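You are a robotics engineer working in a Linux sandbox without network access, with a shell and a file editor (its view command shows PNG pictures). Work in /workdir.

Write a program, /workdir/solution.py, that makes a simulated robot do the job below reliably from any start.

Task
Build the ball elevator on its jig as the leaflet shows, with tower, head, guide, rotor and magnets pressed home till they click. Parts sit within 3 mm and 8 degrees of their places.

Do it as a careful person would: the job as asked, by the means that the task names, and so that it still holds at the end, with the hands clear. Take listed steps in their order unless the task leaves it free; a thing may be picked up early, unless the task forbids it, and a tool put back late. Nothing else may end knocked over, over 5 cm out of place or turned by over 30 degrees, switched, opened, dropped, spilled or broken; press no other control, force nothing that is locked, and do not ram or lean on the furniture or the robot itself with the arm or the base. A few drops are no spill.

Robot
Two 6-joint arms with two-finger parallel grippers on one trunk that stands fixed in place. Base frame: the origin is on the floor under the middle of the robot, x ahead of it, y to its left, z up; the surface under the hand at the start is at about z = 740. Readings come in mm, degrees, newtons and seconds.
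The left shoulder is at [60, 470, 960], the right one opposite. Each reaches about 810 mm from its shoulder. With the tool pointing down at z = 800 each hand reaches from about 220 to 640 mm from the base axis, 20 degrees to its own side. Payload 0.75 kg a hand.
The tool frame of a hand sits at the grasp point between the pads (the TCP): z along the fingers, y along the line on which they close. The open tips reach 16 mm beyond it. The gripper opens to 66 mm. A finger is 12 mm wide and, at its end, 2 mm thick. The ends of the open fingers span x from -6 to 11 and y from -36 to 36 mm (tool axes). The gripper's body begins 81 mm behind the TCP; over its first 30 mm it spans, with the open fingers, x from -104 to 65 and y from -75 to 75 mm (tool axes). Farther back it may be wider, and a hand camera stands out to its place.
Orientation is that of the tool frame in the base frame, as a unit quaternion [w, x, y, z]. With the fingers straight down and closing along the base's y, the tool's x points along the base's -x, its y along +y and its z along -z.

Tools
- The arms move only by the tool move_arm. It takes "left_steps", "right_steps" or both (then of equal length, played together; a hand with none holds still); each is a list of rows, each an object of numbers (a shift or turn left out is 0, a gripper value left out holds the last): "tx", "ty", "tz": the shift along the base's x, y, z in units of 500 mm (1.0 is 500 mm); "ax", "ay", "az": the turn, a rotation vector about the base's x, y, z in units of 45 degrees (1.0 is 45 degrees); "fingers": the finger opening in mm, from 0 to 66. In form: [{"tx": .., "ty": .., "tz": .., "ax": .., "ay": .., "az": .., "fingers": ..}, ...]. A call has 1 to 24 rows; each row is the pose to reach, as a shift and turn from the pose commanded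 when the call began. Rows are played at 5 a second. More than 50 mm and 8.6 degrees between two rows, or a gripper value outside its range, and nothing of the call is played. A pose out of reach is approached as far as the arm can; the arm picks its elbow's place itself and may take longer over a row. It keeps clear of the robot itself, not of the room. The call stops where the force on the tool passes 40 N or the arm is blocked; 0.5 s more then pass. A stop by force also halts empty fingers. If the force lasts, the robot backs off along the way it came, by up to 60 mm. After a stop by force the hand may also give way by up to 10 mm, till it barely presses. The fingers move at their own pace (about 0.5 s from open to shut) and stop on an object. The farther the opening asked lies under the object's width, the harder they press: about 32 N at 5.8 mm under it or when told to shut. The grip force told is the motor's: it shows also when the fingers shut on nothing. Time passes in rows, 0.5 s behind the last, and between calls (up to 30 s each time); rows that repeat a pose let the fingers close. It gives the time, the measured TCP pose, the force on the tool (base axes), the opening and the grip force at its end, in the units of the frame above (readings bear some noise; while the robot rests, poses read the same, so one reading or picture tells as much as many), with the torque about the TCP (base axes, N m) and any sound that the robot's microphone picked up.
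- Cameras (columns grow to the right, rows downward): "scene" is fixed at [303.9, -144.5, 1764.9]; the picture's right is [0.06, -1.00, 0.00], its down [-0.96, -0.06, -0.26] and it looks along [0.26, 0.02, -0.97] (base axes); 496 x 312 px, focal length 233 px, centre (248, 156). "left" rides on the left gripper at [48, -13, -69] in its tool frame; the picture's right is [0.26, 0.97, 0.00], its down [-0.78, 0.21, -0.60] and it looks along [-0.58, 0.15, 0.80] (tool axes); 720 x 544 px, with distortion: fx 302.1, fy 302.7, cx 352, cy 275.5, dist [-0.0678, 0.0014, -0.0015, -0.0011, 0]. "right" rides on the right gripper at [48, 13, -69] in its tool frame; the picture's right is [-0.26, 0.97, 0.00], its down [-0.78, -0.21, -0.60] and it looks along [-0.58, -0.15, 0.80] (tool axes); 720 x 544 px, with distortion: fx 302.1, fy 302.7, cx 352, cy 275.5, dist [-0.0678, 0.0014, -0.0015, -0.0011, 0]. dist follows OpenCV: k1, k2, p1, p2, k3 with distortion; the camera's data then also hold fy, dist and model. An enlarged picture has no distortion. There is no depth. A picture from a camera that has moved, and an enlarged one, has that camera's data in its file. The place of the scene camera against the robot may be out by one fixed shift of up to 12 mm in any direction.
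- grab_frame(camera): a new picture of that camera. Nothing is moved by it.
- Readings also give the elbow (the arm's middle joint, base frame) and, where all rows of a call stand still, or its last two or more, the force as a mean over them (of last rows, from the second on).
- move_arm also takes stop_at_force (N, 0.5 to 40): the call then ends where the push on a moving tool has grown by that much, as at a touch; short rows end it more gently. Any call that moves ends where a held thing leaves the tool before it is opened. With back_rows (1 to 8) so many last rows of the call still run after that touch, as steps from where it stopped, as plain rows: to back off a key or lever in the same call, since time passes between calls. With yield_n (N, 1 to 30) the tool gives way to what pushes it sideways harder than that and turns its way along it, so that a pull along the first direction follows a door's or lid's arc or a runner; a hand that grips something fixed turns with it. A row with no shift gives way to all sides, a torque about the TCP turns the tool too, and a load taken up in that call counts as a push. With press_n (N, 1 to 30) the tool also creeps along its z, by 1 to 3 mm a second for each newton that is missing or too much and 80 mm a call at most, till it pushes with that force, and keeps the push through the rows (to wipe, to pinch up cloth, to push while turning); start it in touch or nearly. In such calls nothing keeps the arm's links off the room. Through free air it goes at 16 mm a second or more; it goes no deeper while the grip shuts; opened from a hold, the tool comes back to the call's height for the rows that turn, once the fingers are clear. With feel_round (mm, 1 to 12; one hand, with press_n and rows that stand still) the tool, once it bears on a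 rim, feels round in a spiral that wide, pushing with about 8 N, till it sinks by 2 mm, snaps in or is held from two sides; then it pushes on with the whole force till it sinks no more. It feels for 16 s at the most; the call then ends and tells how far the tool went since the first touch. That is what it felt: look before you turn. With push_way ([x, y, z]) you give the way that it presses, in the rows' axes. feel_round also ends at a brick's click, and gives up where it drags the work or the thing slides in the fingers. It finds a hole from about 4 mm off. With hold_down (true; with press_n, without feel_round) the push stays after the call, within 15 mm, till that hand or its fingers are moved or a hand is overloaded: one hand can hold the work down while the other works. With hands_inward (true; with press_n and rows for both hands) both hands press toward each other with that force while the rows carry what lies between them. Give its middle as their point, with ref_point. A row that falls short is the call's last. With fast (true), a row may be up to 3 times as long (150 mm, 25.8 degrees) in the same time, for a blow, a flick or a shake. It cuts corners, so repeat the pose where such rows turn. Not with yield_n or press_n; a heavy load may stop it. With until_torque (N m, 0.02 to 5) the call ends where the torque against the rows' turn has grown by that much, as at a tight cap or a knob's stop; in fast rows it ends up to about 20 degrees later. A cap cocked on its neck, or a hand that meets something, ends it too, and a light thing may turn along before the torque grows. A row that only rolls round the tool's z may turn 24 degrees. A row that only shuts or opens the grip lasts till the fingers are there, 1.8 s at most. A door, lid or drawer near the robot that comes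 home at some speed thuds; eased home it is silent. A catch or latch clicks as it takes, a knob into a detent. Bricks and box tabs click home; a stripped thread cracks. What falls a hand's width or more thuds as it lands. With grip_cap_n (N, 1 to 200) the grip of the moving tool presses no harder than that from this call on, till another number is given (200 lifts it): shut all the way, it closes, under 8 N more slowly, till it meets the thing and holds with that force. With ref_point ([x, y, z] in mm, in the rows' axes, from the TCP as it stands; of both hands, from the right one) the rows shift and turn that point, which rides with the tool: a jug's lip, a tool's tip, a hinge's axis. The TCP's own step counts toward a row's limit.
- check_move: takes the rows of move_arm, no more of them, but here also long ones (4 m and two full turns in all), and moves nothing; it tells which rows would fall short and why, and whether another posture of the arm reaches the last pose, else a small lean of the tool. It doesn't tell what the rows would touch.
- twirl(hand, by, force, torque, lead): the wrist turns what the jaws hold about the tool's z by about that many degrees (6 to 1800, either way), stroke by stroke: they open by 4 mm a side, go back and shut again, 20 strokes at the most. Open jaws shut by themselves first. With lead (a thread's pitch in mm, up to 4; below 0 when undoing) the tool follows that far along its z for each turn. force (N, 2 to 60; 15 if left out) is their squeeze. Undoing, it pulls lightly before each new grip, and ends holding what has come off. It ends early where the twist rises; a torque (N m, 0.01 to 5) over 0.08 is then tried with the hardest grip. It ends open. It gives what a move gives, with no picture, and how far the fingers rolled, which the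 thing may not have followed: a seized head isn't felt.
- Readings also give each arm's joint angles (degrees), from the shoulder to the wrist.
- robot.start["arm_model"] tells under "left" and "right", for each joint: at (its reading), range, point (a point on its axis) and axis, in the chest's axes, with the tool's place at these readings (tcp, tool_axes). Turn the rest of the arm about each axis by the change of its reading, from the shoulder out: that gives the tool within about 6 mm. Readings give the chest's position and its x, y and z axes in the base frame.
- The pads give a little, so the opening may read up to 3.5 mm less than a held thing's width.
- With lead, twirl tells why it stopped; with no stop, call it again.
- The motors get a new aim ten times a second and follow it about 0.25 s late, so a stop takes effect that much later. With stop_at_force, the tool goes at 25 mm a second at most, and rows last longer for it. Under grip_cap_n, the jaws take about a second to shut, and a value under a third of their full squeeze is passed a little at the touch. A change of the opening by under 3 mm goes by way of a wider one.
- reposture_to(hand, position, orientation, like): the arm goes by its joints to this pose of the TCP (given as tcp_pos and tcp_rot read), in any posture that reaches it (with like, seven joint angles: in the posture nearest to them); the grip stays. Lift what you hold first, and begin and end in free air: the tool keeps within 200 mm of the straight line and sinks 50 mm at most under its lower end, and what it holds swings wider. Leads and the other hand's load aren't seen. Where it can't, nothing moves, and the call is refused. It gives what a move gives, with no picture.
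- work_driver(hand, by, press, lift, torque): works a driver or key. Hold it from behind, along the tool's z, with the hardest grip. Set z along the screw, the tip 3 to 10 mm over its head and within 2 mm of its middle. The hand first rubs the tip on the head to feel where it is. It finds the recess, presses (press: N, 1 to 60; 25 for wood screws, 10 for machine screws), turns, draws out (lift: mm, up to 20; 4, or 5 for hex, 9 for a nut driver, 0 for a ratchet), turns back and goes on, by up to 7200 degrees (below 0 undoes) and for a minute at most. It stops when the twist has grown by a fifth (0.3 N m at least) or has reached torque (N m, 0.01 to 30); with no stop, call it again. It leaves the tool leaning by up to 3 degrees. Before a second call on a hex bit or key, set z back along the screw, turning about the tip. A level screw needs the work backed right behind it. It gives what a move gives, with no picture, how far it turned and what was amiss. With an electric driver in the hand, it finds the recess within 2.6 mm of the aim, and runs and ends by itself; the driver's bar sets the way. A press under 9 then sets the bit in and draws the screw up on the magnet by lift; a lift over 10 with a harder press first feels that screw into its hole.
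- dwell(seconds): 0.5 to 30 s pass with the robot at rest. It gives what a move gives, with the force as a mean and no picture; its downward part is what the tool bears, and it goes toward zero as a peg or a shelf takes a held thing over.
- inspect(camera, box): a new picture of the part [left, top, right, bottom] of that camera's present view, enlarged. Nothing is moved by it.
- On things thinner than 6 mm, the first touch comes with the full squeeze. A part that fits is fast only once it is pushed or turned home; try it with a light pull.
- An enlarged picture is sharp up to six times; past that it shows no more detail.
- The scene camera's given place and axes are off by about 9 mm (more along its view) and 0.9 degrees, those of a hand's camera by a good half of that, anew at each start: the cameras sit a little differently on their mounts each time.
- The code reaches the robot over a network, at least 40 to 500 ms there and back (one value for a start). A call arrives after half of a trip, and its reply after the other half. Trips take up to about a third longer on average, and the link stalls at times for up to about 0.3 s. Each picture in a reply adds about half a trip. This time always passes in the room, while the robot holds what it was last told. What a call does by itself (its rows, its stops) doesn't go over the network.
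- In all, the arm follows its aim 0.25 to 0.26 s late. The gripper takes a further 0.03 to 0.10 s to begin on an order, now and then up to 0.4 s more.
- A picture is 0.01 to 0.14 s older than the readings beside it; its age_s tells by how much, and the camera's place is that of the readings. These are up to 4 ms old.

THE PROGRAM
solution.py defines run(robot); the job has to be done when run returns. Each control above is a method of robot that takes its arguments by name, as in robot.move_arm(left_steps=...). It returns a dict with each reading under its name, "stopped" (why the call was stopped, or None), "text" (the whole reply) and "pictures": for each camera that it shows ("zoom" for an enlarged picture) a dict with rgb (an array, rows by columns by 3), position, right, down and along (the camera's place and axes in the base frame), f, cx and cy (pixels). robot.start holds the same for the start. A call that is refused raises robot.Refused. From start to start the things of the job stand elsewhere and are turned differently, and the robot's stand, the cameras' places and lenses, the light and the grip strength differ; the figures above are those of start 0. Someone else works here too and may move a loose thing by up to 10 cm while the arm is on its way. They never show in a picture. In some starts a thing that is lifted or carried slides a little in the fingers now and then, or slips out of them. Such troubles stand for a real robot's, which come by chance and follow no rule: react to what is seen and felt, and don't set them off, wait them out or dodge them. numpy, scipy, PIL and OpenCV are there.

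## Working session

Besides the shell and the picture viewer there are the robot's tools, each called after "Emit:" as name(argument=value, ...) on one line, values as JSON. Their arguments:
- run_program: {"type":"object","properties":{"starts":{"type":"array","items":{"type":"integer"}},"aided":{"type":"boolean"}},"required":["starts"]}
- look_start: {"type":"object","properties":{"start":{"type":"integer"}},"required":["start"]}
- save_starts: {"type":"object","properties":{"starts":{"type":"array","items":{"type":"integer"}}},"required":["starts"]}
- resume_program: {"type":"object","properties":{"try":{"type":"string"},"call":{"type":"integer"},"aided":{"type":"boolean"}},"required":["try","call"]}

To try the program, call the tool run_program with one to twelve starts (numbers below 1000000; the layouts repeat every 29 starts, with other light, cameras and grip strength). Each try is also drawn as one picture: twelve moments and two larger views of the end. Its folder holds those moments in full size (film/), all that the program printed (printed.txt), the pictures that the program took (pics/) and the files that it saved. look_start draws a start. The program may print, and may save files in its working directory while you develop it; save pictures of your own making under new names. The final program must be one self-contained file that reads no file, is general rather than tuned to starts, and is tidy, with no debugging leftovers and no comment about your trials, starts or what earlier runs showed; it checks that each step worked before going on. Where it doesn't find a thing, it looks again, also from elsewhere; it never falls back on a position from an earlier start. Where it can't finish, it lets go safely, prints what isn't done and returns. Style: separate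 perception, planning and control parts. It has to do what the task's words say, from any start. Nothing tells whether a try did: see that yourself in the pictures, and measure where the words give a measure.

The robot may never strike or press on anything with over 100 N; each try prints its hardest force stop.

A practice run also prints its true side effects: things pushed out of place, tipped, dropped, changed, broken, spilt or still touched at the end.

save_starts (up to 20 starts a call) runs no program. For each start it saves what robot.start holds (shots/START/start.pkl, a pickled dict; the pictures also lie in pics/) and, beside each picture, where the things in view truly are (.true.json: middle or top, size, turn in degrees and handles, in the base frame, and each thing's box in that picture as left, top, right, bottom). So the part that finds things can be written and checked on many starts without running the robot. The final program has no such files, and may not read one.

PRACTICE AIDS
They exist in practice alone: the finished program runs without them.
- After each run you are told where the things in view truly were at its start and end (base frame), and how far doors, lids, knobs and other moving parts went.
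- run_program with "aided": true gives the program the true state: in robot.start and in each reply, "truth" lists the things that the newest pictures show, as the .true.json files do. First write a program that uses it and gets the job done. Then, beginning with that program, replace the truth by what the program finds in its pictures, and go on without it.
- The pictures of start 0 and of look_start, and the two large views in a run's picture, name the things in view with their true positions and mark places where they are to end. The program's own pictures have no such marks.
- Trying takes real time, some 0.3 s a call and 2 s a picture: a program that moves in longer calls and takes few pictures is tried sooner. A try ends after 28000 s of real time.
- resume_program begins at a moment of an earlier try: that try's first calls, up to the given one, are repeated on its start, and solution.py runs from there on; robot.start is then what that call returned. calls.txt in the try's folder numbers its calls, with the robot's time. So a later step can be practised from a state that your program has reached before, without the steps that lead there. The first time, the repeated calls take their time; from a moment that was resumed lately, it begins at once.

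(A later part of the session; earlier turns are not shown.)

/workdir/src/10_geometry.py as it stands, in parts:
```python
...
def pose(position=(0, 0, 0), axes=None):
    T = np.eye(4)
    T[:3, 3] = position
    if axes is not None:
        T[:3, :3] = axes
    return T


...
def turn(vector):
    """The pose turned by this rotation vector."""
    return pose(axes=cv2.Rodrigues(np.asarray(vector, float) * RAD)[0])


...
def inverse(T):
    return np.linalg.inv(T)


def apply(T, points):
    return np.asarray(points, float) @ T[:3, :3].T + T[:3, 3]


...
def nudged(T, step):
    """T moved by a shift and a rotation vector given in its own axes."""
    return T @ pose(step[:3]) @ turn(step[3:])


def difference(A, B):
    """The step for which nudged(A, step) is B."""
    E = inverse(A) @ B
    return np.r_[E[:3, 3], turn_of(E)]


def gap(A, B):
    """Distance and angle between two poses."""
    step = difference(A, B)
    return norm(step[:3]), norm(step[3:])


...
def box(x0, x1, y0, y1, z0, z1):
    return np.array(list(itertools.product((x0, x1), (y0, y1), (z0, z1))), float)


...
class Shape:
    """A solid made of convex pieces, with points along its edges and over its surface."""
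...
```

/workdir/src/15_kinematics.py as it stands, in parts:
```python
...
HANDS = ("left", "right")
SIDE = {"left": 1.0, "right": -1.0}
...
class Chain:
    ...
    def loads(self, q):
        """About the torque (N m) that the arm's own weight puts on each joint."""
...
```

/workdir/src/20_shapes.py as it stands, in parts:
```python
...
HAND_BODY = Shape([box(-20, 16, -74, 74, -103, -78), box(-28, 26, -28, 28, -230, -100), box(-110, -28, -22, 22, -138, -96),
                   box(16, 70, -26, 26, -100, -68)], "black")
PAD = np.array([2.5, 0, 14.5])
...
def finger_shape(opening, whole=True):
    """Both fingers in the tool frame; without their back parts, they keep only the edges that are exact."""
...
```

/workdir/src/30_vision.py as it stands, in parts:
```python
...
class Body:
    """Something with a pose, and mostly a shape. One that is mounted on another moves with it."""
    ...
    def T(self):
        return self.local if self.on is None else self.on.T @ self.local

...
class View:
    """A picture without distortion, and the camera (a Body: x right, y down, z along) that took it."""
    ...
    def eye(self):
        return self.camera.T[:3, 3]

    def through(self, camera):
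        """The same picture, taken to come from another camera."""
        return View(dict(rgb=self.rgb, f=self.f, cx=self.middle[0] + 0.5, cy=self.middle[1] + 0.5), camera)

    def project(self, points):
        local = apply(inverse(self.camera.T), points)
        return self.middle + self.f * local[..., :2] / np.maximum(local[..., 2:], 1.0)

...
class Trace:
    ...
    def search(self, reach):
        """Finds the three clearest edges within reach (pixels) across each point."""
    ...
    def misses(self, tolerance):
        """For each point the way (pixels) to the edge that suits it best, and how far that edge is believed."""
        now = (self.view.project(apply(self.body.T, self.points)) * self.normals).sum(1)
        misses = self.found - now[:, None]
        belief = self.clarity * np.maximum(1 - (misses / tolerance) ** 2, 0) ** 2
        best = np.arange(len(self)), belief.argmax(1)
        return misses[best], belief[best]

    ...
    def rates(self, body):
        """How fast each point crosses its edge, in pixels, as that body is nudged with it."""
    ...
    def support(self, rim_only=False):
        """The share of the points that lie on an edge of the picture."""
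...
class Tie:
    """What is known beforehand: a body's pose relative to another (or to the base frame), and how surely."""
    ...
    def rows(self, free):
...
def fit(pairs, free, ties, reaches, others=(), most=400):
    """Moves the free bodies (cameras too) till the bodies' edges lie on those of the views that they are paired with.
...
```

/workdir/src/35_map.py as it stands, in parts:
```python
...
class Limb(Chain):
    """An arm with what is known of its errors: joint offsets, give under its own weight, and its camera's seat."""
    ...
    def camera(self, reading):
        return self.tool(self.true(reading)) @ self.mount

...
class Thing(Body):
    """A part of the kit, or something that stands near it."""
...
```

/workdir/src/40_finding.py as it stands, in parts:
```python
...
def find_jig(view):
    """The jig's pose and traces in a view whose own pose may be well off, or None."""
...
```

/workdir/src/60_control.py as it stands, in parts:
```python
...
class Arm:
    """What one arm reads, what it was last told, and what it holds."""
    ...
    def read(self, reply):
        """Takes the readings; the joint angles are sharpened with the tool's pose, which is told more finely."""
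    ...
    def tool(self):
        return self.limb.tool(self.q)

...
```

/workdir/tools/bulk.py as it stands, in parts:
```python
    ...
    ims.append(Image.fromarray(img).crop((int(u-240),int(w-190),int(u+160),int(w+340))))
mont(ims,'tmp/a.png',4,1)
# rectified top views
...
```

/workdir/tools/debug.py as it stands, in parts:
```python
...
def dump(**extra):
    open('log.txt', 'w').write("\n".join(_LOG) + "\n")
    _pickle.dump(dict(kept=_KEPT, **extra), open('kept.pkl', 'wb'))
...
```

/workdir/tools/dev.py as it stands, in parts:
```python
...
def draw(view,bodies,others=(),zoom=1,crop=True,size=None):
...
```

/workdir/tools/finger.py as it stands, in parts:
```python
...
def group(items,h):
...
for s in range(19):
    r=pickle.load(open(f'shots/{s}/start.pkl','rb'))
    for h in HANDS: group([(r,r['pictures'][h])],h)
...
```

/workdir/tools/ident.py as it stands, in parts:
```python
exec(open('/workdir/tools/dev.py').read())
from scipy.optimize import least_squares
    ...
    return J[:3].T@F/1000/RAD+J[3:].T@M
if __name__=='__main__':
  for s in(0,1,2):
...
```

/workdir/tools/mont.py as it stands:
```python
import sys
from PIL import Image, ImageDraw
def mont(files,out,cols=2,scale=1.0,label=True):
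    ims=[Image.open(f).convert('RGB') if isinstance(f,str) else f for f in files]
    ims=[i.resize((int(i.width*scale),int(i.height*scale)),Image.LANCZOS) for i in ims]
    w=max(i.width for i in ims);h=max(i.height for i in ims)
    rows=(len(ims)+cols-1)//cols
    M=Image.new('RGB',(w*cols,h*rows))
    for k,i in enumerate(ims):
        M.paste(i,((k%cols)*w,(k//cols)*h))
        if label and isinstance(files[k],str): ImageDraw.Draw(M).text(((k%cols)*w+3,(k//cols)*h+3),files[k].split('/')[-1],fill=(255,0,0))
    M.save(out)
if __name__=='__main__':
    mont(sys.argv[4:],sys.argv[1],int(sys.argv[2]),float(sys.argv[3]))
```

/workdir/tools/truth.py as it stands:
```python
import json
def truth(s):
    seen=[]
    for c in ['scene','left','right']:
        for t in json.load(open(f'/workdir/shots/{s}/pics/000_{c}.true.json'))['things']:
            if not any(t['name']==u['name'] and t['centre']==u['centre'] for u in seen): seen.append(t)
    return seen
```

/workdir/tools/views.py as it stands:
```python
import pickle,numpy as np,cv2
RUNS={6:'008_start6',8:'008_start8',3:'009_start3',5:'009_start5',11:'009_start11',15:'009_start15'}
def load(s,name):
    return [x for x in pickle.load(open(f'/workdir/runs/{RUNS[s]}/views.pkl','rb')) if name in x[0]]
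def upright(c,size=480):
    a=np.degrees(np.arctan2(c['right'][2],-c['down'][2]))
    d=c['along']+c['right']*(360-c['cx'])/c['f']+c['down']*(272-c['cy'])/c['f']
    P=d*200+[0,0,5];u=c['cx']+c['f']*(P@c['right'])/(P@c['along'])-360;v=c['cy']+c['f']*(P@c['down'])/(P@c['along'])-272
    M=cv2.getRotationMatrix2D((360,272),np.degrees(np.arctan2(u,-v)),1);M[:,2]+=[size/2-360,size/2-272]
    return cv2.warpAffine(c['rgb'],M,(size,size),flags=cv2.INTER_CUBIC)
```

```bash
cd /workdir; for d in runs/016_*; do echo $d; grep -c "jig \[" $d/log.txt; grep -v " jig \[" $d/log.txt | cut -c1-100; tail -1 $d/log.txt; done
```

```text
runs/016_start1
17
   6     8    0 mount left [ 4.34  6.13 -2.41  0.17 -0.39 -0.17] 0.95
  29    61    2 mount right [-2.36 -3.04 -2.09  0.3   0.71 -0.54] 0.96
  44    96    3 [-0.53 -1.56  1.14  1.89  0.96  0.15  0.    0.05  0.08  0.19  0.3   0.  ] [0.13 0.46
  44    96    3 [ 1.06 -0.66  0.64 -2.9   1.    2.18  0.    0.03 -0.01  0.09  0.15  0.  ] [0.1  0.51
  80   157    4 jig [550.91 -21.88 740.09] [ -0.01   0.2  -20.98] [([557.0, -22.0, 747.0], -21.0)]
runs/016_start2
17
   6     8    0 mount left [ 5.89  2.23 -0.5   0.3  -0.8  -0.52] 0.93
  27    57    2 mount right [-2.61  4.84 -1.32  0.22  0.96  0.74] 0.96
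  40    90    3 [-0.12 -0.43  1.32 -1.77 -0.03 -0.16  0.   -0.01 -0.04  0.07  0.15 -0.  ] [0.12 0.43
  40    90    3 [-0.56  0.12 -0.35  2.88 -0.58 -0.54  0.   -0.   -0.02 -0.04  0.11  0.  ] [0.13 0.39
  76   157    4 jig [425.67 -75.77 739.97] [ 0.01  0.22 15.94] [([424.0, -82.0, 747.0], 15.0)]
runs/016_start3
17
   6     8    0 mount left [ 7.75  2.67  1.   -0.   -0.35  0.41] 0.96
  28    63    2 mount right [-3.91  5.35  1.15  0.08  0.34 -0.02] 0.93
  43   103    3 [-0.13 -0.35  0.05 -0.22  0.33 -3.99  0.    0.02 -0.02  0.18  0.15 -0.  ] [0.1  0.44
  43   103    3 [ 0.96 -0.32  0.55 -1.77 -2.68 -0.89  0.    0.01 -0.    0.22  0.02  0.  ] [0.1  0.4 
  79   170    4 jig [525.78   4.77 740.03] [  -0.24    0.28 -132.55] [([523.0, 2.0, 747.0], -133.0)]
runs/016_start4
16
   6     8    0 mount left [ 3.83 -4.42  5.04 -0.1  -0.9   0.57] 0.94
  28    63    2 mount right [3.87 3.82 2.26 0.58 0.39 0.17] 0.95
  28    63    2 no jig
  42    96    3 [-1.41 -0.82  0.31  4.52 -2.66  0.78  0.    0.01  0.02  0.19  0.08 -0.  ] [0.14 0.35
  42    96    3 [-0.83 -0.25  0.02  0.57 -1.83  2.17  0.    0.01  0.03  0.11  0.18 -0.  ] [0.15 0.38
  78   159    4 jig [339.96 -56.57 739.98] [  0.06  -0.16 108.19] [([329.0, -53.0, 747.0], 108.0)]
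runs/016_start5
17
   7    12    0 mount left [ 0.85  8.02 -3.96  0.17 -0.64 -0.35] 0.96
  28    62    2 mount right [-5.44  1.88  2.    0.11  0.51 -0.06] 0.96
  42    96    3 [ 0.46 -0.66  0.86 -2.58  0.76  4.19  0.    0.    0.03  0.24  0.31 -0.  ] [0.13 0.43
  42    96    3 [ 0.62 -0.28 -0.53  0.28 -0.62 -0.5   0.    0.03  0.04  0.27  0.16  0.  ] [0.11 0.42
  78   155    4 jig [458.27  14.21 740.02] [ -0.38   0.03 -79.79] [([460.0, 10.0, 747.0], -81.0)]
runs/016_start6
16
   7    12    0 mount left [ 2.69 -2.12 -2.86  0.17 -0.36  0.22] 0.96
  28    64    2 mount right [ 1.25 -0.43 -0.81  0.27  0.21 -0.4 ] 0.93
  37    84    3 no jig
  43   101    3 [ 1.63 -0.26  0.58 -3.99 -1.   -1.11  0.   -0.    0.02  0.11  0.14  0.  ] [0.12 0.39
  43   101    3 [-0.19 -0.87  0.57  0.67 -0.08  1.63  0.    0.04  0.01  0.06  0.12  0.  ] [0.08 0.48
  79   166    4 jig [542.46  31.91 739.97] [-0.13  0.26  1.77] [([544.0, 32.0, 747.0], 2.0)]
runs/016_start7
15
   6     8    0 mount left [-4.44  1.31 -9.82  0.78 -1.16  0.2 ] 0.96
   6     8    1 no jig
  27    53    2 mount right [-4.13  1.01  0.75 -0.2   0.55  0.23] 0.96
  27    53    2 no jig
  42    85    3 [ 0.21 -0.97  1.   -0.79 -1.85 -0.61  0.    0.03  0.01  0.13  0.13  0.  ] [0.11 0.54
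  42    85    3 [ 0.49 -0.44  0.14 -0.91 -1.41  3.33  0.    0.02  0.    0.05  0.11 -0.  ] [0.11 0.5 
  78   146    4 jig [ 606.72 -112.96  740.01] [ -0.03   0.11 -12.23] [([602.0, -115.0, 747.0], -12.0)]
runs/016_start8
16
   6    10    1 mount left [ 6.59 -2.09 -5.25  0.01 -0.68 -0.2 ] 0.88
  29    73    2 mount right [ 4.71 -0.2   2.79  0.36  1.47  0.74] 0.93
  29    73    2 no jig
  43   112    3 [ 0.77 -0.35  0.63 -4.46  3.48 -1.2   0.    0.02  0.04  0.2   0.13  0.  ] [0.1  0.49
  43   112    3 [-0.95 -1.28  0.2   5.39  0.97  1.61  0.    0.06  0.05  0.21 -0.   -0.  ] [0.1  0.47
  79   187    4 jig [561.01 -88.77 739.88] [-0.27  0.2  -5.03] [([568.0, -97.0, 747.0], -6.0)]
runs/016_start9
17
   6     8    0 mount left [-0.86  1.16 17.2   0.46 -0.53 -0.29] 0.93
  27    56    2 mount right [ 5.77 -4.14  3.22  0.87  1.76 -0.  ] 0.93
  42    91    3 [ 0.78 -0.72  0.6  -0.19 -1.3   3.51  0.    0.02  0.    0.2   0.15 -0.  ] [0.1  0.39
  42    91    3 [-1.07 -0.95  0.54  1.5   1.39  0.33  0.    0.04  0.03  0.3  -0.01  0.  ] [0.09 0.41
  78   152    4 jig [525.38  14.21 740.06] [  -0.16    0.   -164.57] [([527.0, 19.0, 747.0], -164.0)]
```

```bash
cd /workdir && cat >> tools/dev.py <<'EOF'
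def log(*a): print(*["%.2f"%x if isinstance(x,(float,np.floating)) else x for x in a])
def keep(*a,**k): pass
def kept(run): return pickle.load(open(glob.glob(f'/workdir/runs/{run}/kept.pkl')[0],'rb'))
def kview(k):
    cam=Body(k['camera']);sc=[Body(T,HAND_BODY if w=='hand' else finger_shape(round(w))) for T,w in k['screens']]
    v=View(dict(rgb=cv2.imdecode(k['jpg'],1),f=k['f'],cx=k['middle'][0]+.5,cy=k['middle'][1]+.5),cam,None,k['reading'],sc);v.hand=k['hand'];return v
def kbodies(k): return [Thing(n,T) for n,T in k['bodies']]
EOF
cat > tools/cal2.py <<'EOF'
exec(open('/workdir/tools/dev.py').read())
from scipy.optimize import least_squares
if not os.path.exists('tmp/cal2.pkl'):
    D={}
    for s in range(10):
        K=kept(f'01[56]_start{s}');L=[]
        st=pickle.load(open(f'shots/{s}/start.pkl','rb'));told={h:Arm(h,st).limb.told_mount for h in HANDS}
        lg=open(glob.glob(f'runs/01[56]_start{s}/log.txt')[0]).read()
        import re
        fm={h:np.array(re.search('mount '+h+r' \[(.*?)\]',lg).group(1).split(),float) for h in HANDS}
        for k in K['kept']:
            if k['tag']=='jig':
                v=kview(k);r=find_jig(v)
                if r: L.append((k['hand'],k['reading'],inverse(v.camera.T)@r[0],r[1][0].support()))
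        t=[t for t in truth(s) if 'jig' in t['name']][0]
        D[s]=(L,told,fm,pose([*t['centre'][:2],740])@turn(Z*t['yaw']))
    pickle.dump(D,open('tmp/cal2.pkl','wb'))
D=pickle.load(open('tmp/cal2.pkl','rb'))
PTS=box(-75,75,-55,55,14,14)[::2]
def solve(s,fixjig,mountw,extra):
    L,told,fm,J=D[s];limbs={h:Limb(h,[60,470*SIDE[h],960]) for h in HANDS}
    def res(x,show=False):
        Jg=nudged(J,[x[0],x[1],0,0,0,x[2]]);out=[];pri=[x[:3]/([.4,.4,.4] if fixjig else 100)]
        for i,h in enumerate(HANDS):
            l=limbs[h];l.told_mount=told[h];e=x[3+25*i:28+25*i];l.errors=e[:18]
            pri+=[e[:12]/Limb.SPREAD[:12],(e[12:18]-fm[h])/np.repeat(mountw,3),e[18:]/extra]
            for hh,q,rel,sup in L:
                if hh==h:
                    rel=rel.copy();rel[:3,3]*=1+e[18]/100
                    B=pose(l.shoulder)@nudged(np.eye(4),e[19:25])@pose(-l.shoulder)
                    d=difference(Jg,B@l.camera(q)@rel);out.append(d/[.5,.5,.7,.25,.25,.15])
        if show: return np.array(out)*[.5,.5,.7,.25,.25,.15]
        return np.concatenate(out+pri)
    r=least_squares(res,np.zeros(53),method='lm');return r.x,res(r.x,True),2*r.cost
if __name__=='__main__':
  for name,a in dict(free=(False,(.5,.1),[1e-3]*7),fix=(True,(.5,.1),[1e-3]*7),fixmount=(True,(5,1.),[1e-3]*7),freemount=(False,(5,1.),[1e-3]*7),scale=(False,(5,1.),[2]+[1e-3]*6)).items():
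    print(name)
    for s in (1,2,4,8,9):
        x,r,c=solve(s,*a);fm=D[s][2];print(' ',s,'%4.0f'%c,x[:3],r.std(0),x[15:22],x[40:47])
EOF
export OMP_NUM_THREADS=1 OPENBLAS_NUM_THREADS=1; time python3 tools/cal2.py
```

```text
free
  1  329 [-4.39 -1.43 -0.11] [0.53 0.84 0.9  0.73 0.27 0.19] [ 4.28  5.04 -3.46  0.17 -0.08  0.07 -0.  ] [-2.09 -4.52 -2.62  0.28  0.45 -0.74 -0.  ]
  2   96 [4.17 3.72 0.71] [0.32 0.32 0.48 0.3  0.21 0.09] [ 5.93  1.3  -1.46  0.36 -0.59 -0.36 -0.  ] [-2.27  4.02 -2.35  0.27  0.72  0.55 -0.  ]
  4 334071 [-0.2 12.4 -3.2] [ 6.7   4.57 26.33  2.61  1.98 20.59] [ 4.18 -3.35  3.97 -0.17 -0.56  0.81 -0.  ] [ 4.77 17.09  3.51  4.01  0.05 -0.14 -0.  ]
  8 248863 [-6.49 52.51 -3.73] [ 4.28  5.88  7.65  6.    3.65 18.31] [ 15.44 -26.19  -4.7   -3.37  -1.47  -1.06   0.  ] [ 7.98 -3.94  2.95  0.45  0.83  0.16  0.  ]
  9  199 [ 3.04  5.16 -0.5 ] [0.52 0.47 0.88 0.39 0.22 0.13] [-0.86  1.1  16.28  0.57 -0.12  0.01 -0.  ] [ 5.07 -5.22  2.05  0.83  1.31 -0.29 -0.  ]
fix
  1  355 [-0.89 -0.16 -0.06] [0.49 0.96 0.89 0.73 0.29 0.2 ] [ 4.08  4.8  -3.19  0.2  -0.05  0.1  -0.  ] [-2.19 -4.58 -2.58  0.3   0.45 -0.74 -0.  ]
  2  121 [0.48 0.46 0.39] [0.37 0.36 0.47 0.32 0.17 0.1 ] [ 5.84  1.09 -1.49  0.37 -0.59 -0.35 -0.  ] [-2.22  3.72 -2.52  0.21  0.73  0.55 -0.  ]
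  4 334270 [ 0.05  1.88 -2.69] [ 6.6   4.93 26.31  2.72  2.13 20.58] [ 4.15 -3.39  3.93 -0.15 -0.54  0.82 -0.  ] [ 4.03 17.34  3.83  4.14  0.19 -0.01 -0.  ]
  8 250656 [-0.37  5.05 -5.87] [ 4.36  5.75  7.28  5.95  3.63 18.37] [ 15.93 -29.29  -2.23  -3.1   -1.43  -1.06   0.  ] [ 7.14 -3.01  2.38  0.23  0.98  0.3   0.  ]
  9  234 [ 0.52  0.76 -0.22] [0.63 0.62 0.9  0.38 0.25 0.14] [-0.68  1.37 16.19  0.57 -0.13 -0.   -0.  ] [ 5.08 -5.45  2.36  0.89  1.32 -0.28 -0.  ]
fixmount
  1  263 [-0.72 -0.22 -0.09] [0.53 0.82 0.86 0.67 0.27 0.19] [ 2.79  3.98 -4.52  0.02  0.19  0.33 -0.  ] [-0.7  -6.43 -1.7   0.11  0.13 -0.78 -0.  ]
  2   47 [0.33 0.33 0.18] [0.23 0.26 0.39 0.18 0.18 0.08] [ 5.07  0.98 -4.21  0.21 -0.45 -0.15 -0.  ] [-0.83  2.37 -3.34 -0.03  0.53  0.32 -0.  ]
  4 328864 [-0.23  0.15 -1.66] [ 7.46  3.67 24.84  3.99  3.67 20.38] [ 3.55 -2.73  1.14 -0.27 -0.43  0.97 -0.  ] [ 3.24 39.41 18.54  9.95  0.66 -0.66 -0.  ]
  8 239059 [ 2.06  2.61 -6.21] [ 4.01  4.31  6.67  8.32  5.74 17.62] [ 19.67 -72.81  24.31  -8.84  -2.05  -1.4    0.  ] [12.56 -8.18  6.12 -0.18 -0.09  0.18  0.  ]
  9  124 [ 0.49  0.8  -0.3 ] [0.64 0.45 0.8  0.29 0.24 0.07] [-1.89  2.14 13.97  0.59  0.29 -0.09 -0.  ] [ 6.3  -6.35  1.86  0.73  1.08 -0.45 -0.  ]
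freemount
  1  242 [-4.01 -1.91 -0.14] [0.57 0.73 0.87 0.67 0.26 0.18] [ 3.13  4.4  -5.43 -0.03  0.14  0.27 -0.  ] [-0.56 -6.29 -1.95  0.06  0.12 -0.77 -0.  ]
  2   34 [3.28 2.81 0.45] [0.18 0.19 0.38 0.17 0.19 0.07] [ 5.21  1.22 -4.23  0.21 -0.47 -0.17 -0.  ] [-0.93  2.96 -3.06  0.09  0.54  0.32 -0.  ]
  4 328841 [-1.47  1.5  -1.87] [ 7.47  3.62 24.85  3.98  3.65 20.38] [ 3.48 -2.88  1.25 -0.26 -0.42  0.99 -0.  ] [ 3.55 39.35 18.29  9.89  0.6  -0.68 -0.  ]
  8 238244 [ 8.03 31.12 -4.91] [ 4.14  4.15  6.63  8.31  5.69 17.6 ] [ 19.74 -69.97  20.28  -8.94  -2.06  -1.32   0.  ] [13.87 -9.29  8.77  0.16 -0.35  0.01  0.  ]
  9   84 [ 3.11  6.09 -0.63] [0.51 0.38 0.77 0.29 0.17 0.07] [-2.35  1.44 14.62  0.58  0.34 -0.06 -0.  ] [ 6.16 -5.73  0.5   0.61  1.07 -0.44 -0.  ]
scale
  1  191 [-3.88 -1.81 -0.11] [0.19 0.48 0.67 0.66 0.26 0.18] [ 3.13  4.31 -5.26 -0.04  0.14  0.26 -0.1 ] [-0.81 -6.52  0.16 -0.04  0.12 -0.77 -1.77]
  2   30 [3.16 2.98 0.45] [0.17 0.15 0.25 0.17 0.19 0.06] [ 5.2   0.5  -2.37  0.21 -0.48 -0.18 -0.72] [-0.91  2.8  -2.76  0.08  0.54  0.32 -0.12]
  4 317233 [-26.54  58.64  -5.34] [ 7.41  7.31 14.7   3.49  3.19 20.4 ] [ 1.99 -7.8   6.19 -0.49 -0.26  0.87 -0.39] [  8.55 -22.97 101.9    8.94  -0.1   -0.58 -36.33]
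  8 238188 [ 7.45 31.26 -4.99] [ 4.14  4.03  6.67  8.33  5.72 17.6 ] [ 19.82 -70.35  19.09  -8.92  -2.03  -1.29   0.89] [14.21 -8.1   4.38  0.26 -0.42 -0.03  2.34]
  9   50 [ 3.07  5.04 -0.58] [0.22 0.25 0.44 0.28 0.16 0.07] [-2.05  0.42 17.83  0.56  0.3  -0.09 -1.35] [ 6.16 -6.23  2.32  0.57  1.09 -0.44 -1.07]
real	1m3.880s
user	1m3.843s
sys	0m0.332s
```

```bash
cd /workdir && cat > tools/cal2.py <<'EOF'
exec(open('/workdir/tools/dev.py').read())
from scipy.optimize import least_squares
import re
def pts(tr,n=80):
    v=tr.view;m,b=tr.misses(3.);ok=np.flatnonzero(b>.3);ok=ok[::1+len(ok)//n]
    px=v.project(apply(tr.body.T,tr.points))+tr.normals*m[:,None]
    return tr.points[ok],((px-v.middle)/v.f)[ok],tr.normals[ok],v.f
if not os.path.exists('tmp/cal3.pkl'):
    D={}
    for s in range(10):
        K=kept(f'01[56]_start{s}');L=[];F=[]
        st=pickle.load(open(f'shots/{s}/start.pkl','rb'));told={h:Arm(h,st).limb.told_mount for h in HANDS}
        lg=open(glob.glob(f'runs/01[56]_start{s}/log.txt')[0]).read()
        fm={h:np.array(re.search('mount '+h+r' \[(.*?)\]',lg).group(1).split(),float) for h in HANDS}
        t=[t for t in truth(s) if 'jig' in t['name']][0];J=pose([*t['centre'][:2],740])@turn(Z*t['yaw'])
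        for k in K['kept']:
            if k['tag']=='jig':
                v=kview(k);r=find_jig(v)
                if r and gap(r[0],J)[1]<15: L.append((k['hand'],k['reading'],pts(r[1][0])))
                elif r: print('outlier',s,k['call'],difference(J,r[0]),r[1][0].support())
                if v.f<310:
                    cam=Body(nudged(told[k['hand']],fm[k['hand']]))
                    w=k['screens'][0][1];w=65.9 if w>60 else w
                    tr=fit([(v.through(cam),Body(np.eye(4),finger_shape(w,False)))],[cam],[Tie(cam,(1,.3))],(1,.6))[0][0];F.append((k['hand'],w,pts(tr)))
        D[s]=(L,F,told,fm,J)
    pickle.dump(D,open('tmp/cal3.pkl','wb'))
D=pickle.load(open('tmp/cal3.pkl','rb'))
def solve(s,fixjig,fingers,extra):
    L,F,told,fm,J=D[s];limbs={h:Limb(h,[60,470*SIDE[h],960]) for h in HANDS};loads=[limbs[h].loads(q) for h,q,_ in L]
    def pix(M,P,e):
        l=apply(M,P[0]);u=l[:,:2]/l[:,2:];u=u*(1+e[18]/100+e[21]/100*(u*u).sum(1,keepdims=True))+e[19:21]/302
        return ((u-P[1])*P[2]).sum(1)*P[3]
    def arm(h,xj,e):
        Jg=nudged(J,[xj[0],xj[1],0,0,0,xj[2]]);l=limbs[h];M=nudged(told[h],e[12:18])
        out=[pix(inverse(l.tool(q+e[:6]+e[6:12]*ld)@M)@Jg,P,e) for (hh,q,P),ld in zip(L,loads) if hh==h]
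        if fingers: out+=[pix(inverse(M),P,e)*.5 for hh,w,P in F if hh==h]
        return np.concatenate(out+[e[:18]/Limb.SPREAD,e[18:]/extra])
    x=np.zeros(47);x[15:21]=fm['left'];x[37:43]=fm['right']
    for it in range(6):
        H=np.zeros((47,47));g=np.zeros(47);w=1/.3**2 if fixjig else 1e-4;H[:3,:3]=np.eye(3)*w;g[:3]=-x[:3]*w;c=x[:3]@x[:3]*w;n=0
        for i,h in enumerate(HANDS):
            ix=np.r_[0:3,3+22*i:25+22*i];y=x[ix];r=arm(h,y[:3],y[3:]);Jm=np.array([(arm(h,(y+d)[:3],(y+d)[3:])-r)/1e-4 for d in np.eye(25)*1e-4]).T
            H[np.ix_(ix,ix)]+=Jm.T@Jm;g[ix]-=Jm.T@r;c+=r@r;n+=len(r)
        x=x+np.linalg.solve(H,g)
    return x,c,n,np.sqrt(np.diag(inverse(H)))
if __name__=='__main__':
  o=1e-3
  for name,a in dict(plain=(0,0,[o]*4),f=(0,0,[2,o,o,o]),ffix=(1,0,[2,o,o,o]),fc=(0,0,[2,4,4,o]),fck=(0,0,[2,4,4,2]),ffing=(0,1,[2,o,o,o]),fcfing=(0,1,[2,4,4,o])).items():
    print(name)
    for s in (1,2,4,8,9):
        x,c,n,sd=solve(s,*a);print(' ',s,'%4.0f'%c,x[:3].round(1),x[15:25].round(1),x[37:47].round(1))
    print('   sd',n,sd[:3].round(1),sd[15:25])
EOF
export OMP_NUM_THREADS=1 OPENBLAS_NUM_THREADS=1; time python3 tools/cal2.py
```

```text
outlier 4 28 [ -33.76  -17.99 -121.89   -2.42    1.51  -86.56] 0.6234224861517872
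outlier 8 6 [ 18.11 -43.     4.28  11.62   2.5  -78.48] 0.8553857487886753
outlier 8 6 [-36.88 -77.19 -13.28 -13.47   8.47   5.11] 0.9800999023483314
plain
  1  242 [-4.2 -2.7  0. ] [ 4.2  5.5 -5.3  0.1  0.1 -0.  -0.   0.   0.   0. ] [ 0.3 -5.2 -3.2 -0.  -0.4 -0.3 -0.   0.  -0.  -0. ]
  2  195 [3.2 2.5 0.4] [ 4.5  0.8 -4.3  0.2 -0.2 -0.2 -0.   0.  -0.  -0. ] [-0.4  2.5 -2.7  0.1  0.4  0.3 -0.   0.  -0.  -0. ]
  4  239 [-6.5 -8.9 -0.2] [ 2.5 -5.1  2.3 -0.5  0.1  0.1 -0.   0.  -0.   0. ] [ 4.7  2.5  0.5  0.5 -0.3 -0.2 -0.   0.   0.   0. ]
  8  224 [-6.7  7.9  0.9] [ 4.7 -3.2 -7.3 -0.4  0.   0.  -0.  -0.  -0.  -0. ] [ 6.1 -1.6  1.9  0.1  0.7  0.5 -0.  -0.  -0.  -0. ]
  9  243 [ 1.7  6.2 -0.7] [-2.4  0.8 16.4  0.6  0.3  0.1 -0.   0.  -0.  -0. ] [ 7.  -6.5  1.3  0.5  0.6  0.3  0.   0.  -0.  -0. ]
   sd 1111 [0.5 0.6 0.1] [0.43 0.39 0.61 0.07 0.24 0.32 0.   0.   0.   0.  ]
f
  1  242 [-4.2 -2.7  0. ] [ 4.2  5.4 -5.2  0.1  0.1 -0.  -0.1  0.   0.   0. ] [ 0.2 -5.2 -3.  -0.  -0.4 -0.3 -0.1  0.  -0.  -0. ]
  2  192 [3.3 2.7 0.4] [ 4.5  0.6 -3.8  0.1 -0.2 -0.2 -0.4  0.  -0.  -0. ] [-0.4  2.2 -2.1 -0.   0.4  0.3 -0.5  0.  -0.  -0. ]
  4  238 [-6.5 -8.9 -0.2] [ 2.5 -5.2  2.7 -0.5  0.1  0.1 -0.2  0.  -0.  -0. ] [ 4.8  2.4  0.6  0.5 -0.3 -0.2 -0.1  0.   0.   0. ]
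  8  224 [-6.7  7.9  0.9] [ 4.7 -3.3 -7.2 -0.4  0.   0.  -0.  -0.  -0.  -0. ] [ 6.1 -1.6  2.   0.   0.7  0.5 -0.1 -0.  -0.  -0. ]
  9  241 [ 1.8  6.2 -0.7] [-2.3  0.7 17.   0.6  0.2  0.1 -0.4  0.  -0.  -0. ] [ 7.  -6.4  1.   0.5  0.6  0.3  0.2  0.   0.  -0. ]
   sd 1111 [0.5 0.6 0.1] [0.43 0.41 0.78 0.08 0.24 0.32 0.32 0.   0.   0.  ]
ffix
  1  279 [-0.7 -0.2  0.2] [ 4.   4.6 -4.1  0.1  0.1  0.  -0.2  0.   0.   0. ] [ 0.7 -6.  -1.7  0.  -0.5 -0.3 -0.2  0.  -0.  -0. ]
  2  225 [0.5 0.4 0.1] [ 4.3  0.5 -3.3  0.2 -0.2 -0.2 -0.3  0.  -0.  -0. ] [-0.4  1.3 -2.5 -0.2  0.4  0.3 -0.2  0.  -0.  -0. ]
  4  525 [-1.7 -1.6 -0.2] [ 3.1 -5.4 -1.7 -1.  -0.  -0.   0.2  0.  -0.   0. ] [ 6.1  1.2  1.1  0.2 -0.5 -0.3 -0.5 -0.  -0.  -0. ]
  8  311 [-0.6  0.4  0.3] [ 5.  -6.7  0.3 -0.3  0.1  0.  -0.7 -0.   0.   0. ] [ 6.  -2.   2.3 -0.   0.7  0.5 -0.2 -0.  -0.  -0. ]
  9  344 [ 0.7  1.3 -0.4] [-1.4  1.9 15.6  0.5  0.1  0.  -0.7  0.  -0.  -0. ] [ 7.4 -7.7  3.8  0.6  0.5  0.3 -0.   0.   0.  -0. ]
   sd 1111 [0.3 0.3 0.1] [0.41 0.36 0.74 0.08 0.24 0.32 0.31 0.   0.   0.  ]
fc
  1  238 [-4.1 -2.7  0.1] [ 4.3  5.3 -5.   0.1  0.2  0.1 -0.1  0.9 -0.   0. ] [ 0.3 -5.3 -2.5  0.1 -0.3 -0.2 -0.2  0.8 -0.8 -0. ]
  2  191 [3.3 2.7 0.4] [ 4.5  0.4 -3.4  0.2 -0.2 -0.2 -0.5  0.4 -0.7  0. ] [-0.5  2.  -1.7  0.1  0.5  0.4 -0.5  0.4 -0.6 -0. ]
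  4  233 [-6.5 -9.3 -0.2] [ 2.6 -5.7  3.4 -0.4  0.2  0.1 -0.5  0.4 -1.   0. ] [ 4.8  2.7  0.2  0.5 -0.2 -0.1  0.   1.   0.5 -0. ]
  8  221 [-6.9  8.2  0.9] [ 4.6 -3.3 -7.  -0.3 -0.  -0.  -0.2 -0.5 -1.  -0. ] [ 6.1 -1.8  2.6  0.2  0.6  0.4 -0.3 -0.5 -0.9  0. ]
  9  239 [ 1.8  6.1 -0.6] [-2.2  0.5 17.6  0.7  0.3  0.1 -0.6  0.3 -1.  -0. ] [ 7.  -6.3  1.   0.5  0.6  0.4  0.2  0.5  0.1 -0. ]
   sd 1111 [0.5 0.6 0.1] [0.44 0.44 0.95 0.15 0.26 0.33 0.35 0.74 0.89 0.  ]
fck
  1  238 [-4.  -2.6  0.1] [ 4.3  5.3 -5.   0.1  0.2  0.1 -0.1  0.9 -0.1  0. ] [ 0.3 -5.5 -2.2 -0.1 -0.3 -0.2 -0.4  0.9  0.1 -0.4]
  2  190 [3.2 2.7 0.4] [ 4.5  0.4 -3.4  0.2 -0.2 -0.2 -0.5  0.4 -0.8  0. ] [-0.5  2.  -1.6 -0.1  0.5  0.4 -0.6  0.4  0.2 -0.3]
  4  228 [-6.4 -9.3 -0.2] [ 2.6 -5.5  3.1 -0.   0.2  0.1 -0.2  0.7 -3.1  0.6] [ 4.8  2.6  0.3  0.4 -0.2 -0.1  0.   1.   0.8 -0.1]
  8  221 [-7.   8.2  0.9] [ 4.6 -3.3 -7.  -0.4 -0.  -0.  -0.2 -0.5 -0.6 -0.2] [ 6.1 -1.8  2.5  0.2  0.6  0.4 -0.2 -0.5 -1.3  0.2]
  9  237 [ 1.8  6.2 -0.7] [-2.2  0.4 17.8  0.5  0.3  0.1 -0.6  0.3 -0.1 -0.4] [ 7.  -6.4  1.3  0.2  0.6  0.4  0.   0.5  1.5 -0.6]
   sd 1111 [0.5 0.6 0.1] [0.44 0.45 0.99 0.27 0.26 0.33 0.37 0.74 1.46 0.47]
ffing
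  1  422 [-6.  -1.7 -0.1] [ 3.7  7.  -4.6  0.4  0.1  0.1 -0.2  0.  -0.  -0. ] [-1.3 -2.6 -2.8  0.5  0.1 -0.5 -0.3  0.  -0.  -0. ]
  2  409 [4.9 4.9 1.3] [ 5.1  2.8 -1.1  0.7 -0.3 -0.4 -0.3  0.  -0.   0. ] [-1.5  5.5 -2.3  0.6  0.4  0.8 -0.1  0.  -0.  -0. ]
  4  354 [ -6.6 -10.9  -0.3] [ 2.8 -4.4  4.7 -0.2 -0.2  0.7 -0.5  0.  -0.   0. ] [ 5.   4.4  1.9  1.1 -0.4 -0.1  0.2  0.   0.   0. ]
  8  331 [-6.3  8.3  0.8] [ 5.3 -1.9 -6.8  0.   0.  -0.3  0.3 -0.  -0.  -0. ] [ 6.  -0.2  2.8  0.4  0.7  0.5 -0.2 -0.  -0.  -0. ]
  9  386 [ 1.8  4.9 -0.7] [-1.9  1.3 17.5  0.7  0.3 -0.  -0.6  0.  -0.  -0. ] [ 7.3 -3.6  1.6  1.1  0.8 -0.2  0.1  0.  -0.  -0. ]
   sd 1399 [0.4 0.4 0.1] [0.16 0.16 0.41 0.06 0.09 0.1  0.29 0.   0.   0.  ]
fcfing
  1  396 [-6.1 -1.5 -0.1] [ 3.7  6.6 -3.7  0.7  0.5  0.2 -0.5  2.  -2.5 -0. ] [-1.2 -2.9 -2.2  0.7  0.2 -0.5 -0.5  0.8 -1.7 -0. ]
  2  399 [4.6 4.9 1.2] [ 5.1  2.7 -1.   0.7 -0.2 -0.4 -0.4  1.2 -0.4  0. ] [-1.5  5.3 -1.9  0.8  0.6  0.8 -0.2  1.1 -1.6 -0. ]
  4  345 [ -6.6 -11.2  -0.3] [ 2.8 -4.5  4.9 -0.1 -0.1  0.7 -0.6  0.7 -0.6  0. ] [ 5.1  4.6  1.6  1.  -0.2 -0.1  0.3  1.   1.   0. ]
  8  316 [-7.1  8.5  0.9] [ 5.2 -2.3 -6.3  0.2 -0.2 -0.4 -0.1 -1.6 -2.1 -0. ] [ 6.  -0.4  3.3  0.6  0.6  0.5 -0.5 -0.2 -2.1 -0. ]
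  9  368 [ 2.2  4.9 -0.7] [-1.9  1.2 17.6  0.8  0.3 -0.  -0.7  0.5 -1.2 -0. ] [ 7.4 -4.   2.5  1.4  0.9 -0.1 -0.3  0.9 -2.8 -0. ]
   sd 1399 [0.4 0.5 0.1] [0.17 0.18 0.44 0.11 0.14 0.1  0.3  0.73 0.76 0.  ]
real	0m19.397s
user	0m19.400s
sys	0m0.344s
```

```bash
cd /workdir && cat > tools/finger2.py <<'EOF'
src=open('/workdir/tools/cal2.py').read().split("if __name__")[0].replace("return x,c,n,np.sqrt(np.diag(inverse(H)))","return x,inverse(H)");exec(src)
p=dict(a0=-2.4,a1=7.4,b0=-18,b1=17,i0=-.4,i1=3.7,o0=1.2,o1=20,zt=15.5)
def corners(p,w): 
    c=np.vstack([box(p['a0'],p['a1'],p['i0'],p['o0'],p['zt'],p['zt']),box(p['b0'],p['b1'],p['i1'],p['o1'],-30,-30)])+[0,w/2,0]
    return [c,c*[1,-1,1]]
def mk(p,w):
    S=Shape(corners(p,w),'black',0.7);e=S.edges;k=e[0][:,2]>-18;S.edges=tuple(a[k] for a in e);return S
G=[]
for s in range(10):
    x,C=solve(s,0,0,[1e-3]*4);K=kept(f'01[56]_start{s}');told=D[s][2]
    for i,h in enumerate(HANDS):
        ix=np.arange(15,21)+22*i;M=nudged(told[h],x[ix]);cam=Body(M);tie=Tie(cam,(1,1));tie.weights=np.linalg.cholesky(inverse(C[np.ix_(ix,ix)])).T
        cam.local=nudged(told[h],D[s][3][h]);P=[]
        for k in K['kept']:
            if k['tag']=='jig' and k['f']<310 and k['hand']==h:
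                w=k['screens'][0][1];w=65.9 if w>60 else 16.;P.append((kview(k).through(cam),Body(np.eye(4),mk(p,w)),w))
        G.append((cam,tie,P,M,h))
keys=list(p)
for reach in(1.5,1,1,.7,.7,.5,.5):
    K=len(keys);H=np.eye(K)*.3;g=np.zeros(K);sup=[];cache={w:mk(p,w) for w in(16.,65.9)}
    for cam,tie,P,M,h in G:
        for v,b,w in P: b.shape=cache[w]
        trs=fit([x[:2] for x in P],[cam],[tie],[2,reach,reach])[0];sup.append(trs[0].support(True))
        HH=np.zeros((K+6,K+6));gg=np.zeros(K+6);J,m=tie.rows([cam]);HH[K:,K:]+=J.T@J;gg[K:]+=J.T@m
        for tr,(v,b,w) in zip(trs,P):
            m,wt=tr.misses(max(2,.7*reach*tr.scale));J=tr.rates(b);Q=tr.points;f=(16-Q[:,2])/46;sy=np.sign(Q[:,1])
            hi=Q[:,0]>(1-f)*(p['a0']+p['a1'])/2+f*(p['b0']+p['b1'])/2;ou=np.abs(Q[:,1])-w/2>(1-f)*(p['i0']+p['o0'])/2+f*(p['i1']+p['o1'])/2
            Jp=np.stack([J[:,0]*~hi*(1-f),J[:,0]*hi*(1-f),J[:,0]*~hi*f,J[:,0]*hi*f,J[:,1]*sy*~ou*(1-f),J[:,1]*sy*~ou*f,J[:,1]*sy*ou*(1-f),J[:,1]*sy*ou*f,J[:,2]*(1-f)],1)
            A=np.hstack([Jp,-tr.rates(cam)]);W=A.T*(wt*tr.rim*.3);HH+=W@A;gg+=W@m
        X_=HH[:K,K:]@np.linalg.inv(HH[K:,K:]);H+=HH[:K,:K]-X_@HH[K:,:K];g+=gg[:K]-X_@gg[K:]
    for k,d in zip(keys,np.linalg.solve(H,g)): p[k]+=d
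    print({k:round(float(v),2) for k,v in p.items()})
print(np.array(sup),np.sqrt(np.diag(np.linalg.inv(H))))
for h in HANDS:
    E=[];E2=[]
    for cam,tie,P,M,hh in G:
        if hh==h:
            fit([x[:2] for x in P],[cam],[Tie(cam,(4,.4),T=M)],[1,.6,.6]);E.append(difference(M,cam.local));E2.append(apply(cam.local@inverse(M),PAD)-PAD)
    print(h,np.mean(E,0),np.std(E,0),np.mean(E2,0),np.std(E2,0))
mont([draw(x[0],[x[1]],crop=False,zoom=2).crop((100,380,1300,900)) for x in G[2][2]+G[5][2]],'tmp/a.png',2,.8)
EOF
export OMP_NUM_THREADS=1 OPENBLAS_NUM_THREADS=1; time python3 tools/finger2.py
```

```text
{'a0': -1.2, 'a1': 8.67, 'b0': -17.31, 'b1': 17.89, 'i0': -0.04, 'i1': 4.44, 'o0': 1.63, 'o1': 21.49, 'zt': 15.27}
{'a0': -1.22, 'a1': 8.66, 'b0': -17.53, 'b1': 17.81, 'i0': -0.02, 'i1': 4.57, 'o0': 1.68, 'o1': 21.61, 'zt': 15.26}
{'a0': -1.23, 'a1': 8.66, 'b0': -17.57, 'b1': 17.81, 'i0': -0.02, 'i1': 4.59, 'o0': 1.69, 'o1': 21.62, 'zt': 15.26}
{'a0': -1.23, 'a1': 8.66, 'b0': -17.58, 'b1': 17.8, 'i0': -0.02, 'i1': 4.59, 'o0': 1.69, 'o1': 21.63, 'zt': 15.26}
{'a0': -1.23, 'a1': 8.66, 'b0': -17.58, 'b1': 17.81, 'i0': -0.02, 'i1': 4.59, 'o0': 1.69, 'o1': 21.62, 'zt': 15.26}
{'a0': -1.23, 'a1': 8.66, 'b0': -17.58, 'b1': 17.81, 'i0': -0.02, 'i1': 4.59, 'o0': 1.69, 'o1': 21.62, 'zt': 15.26}
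{'a0': -1.23, 'a1': 8.66, 'b0': -17.58, 'b1': 17.81, 'i0': -0.02, 'i1': 4.59, 'o0': 1.69, 'o1': 21.62, 'zt': 15.26}
[1.   0.99 0.97 0.99 0.99 1.   0.99 1.   0.99 0.99 1.   1.   0.99 1.   0.99 0.98 0.92 0.98 1.   0.99] [0.11 0.09 0.2  0.11 0.03 0.07 0.13 0.22 0.18]
left [ 0.56 -0.36  0.35 -0.06 -0.14  0.  ] [0.58 0.31 0.94 0.08 0.14 0.24] [0.07 0.29 0.45] [0.58 0.45 0.82]
right [-0.49  0.85 -0.55  0.05  0.12 -0.01] [0.69 0.68 0.61 0.08 0.23 0.27] [-0.21 -0.33 -0.9 ] [0.44 0.57 0.76]
real	0m7.784s
user	0m7.446s
sys	0m0.331s
```

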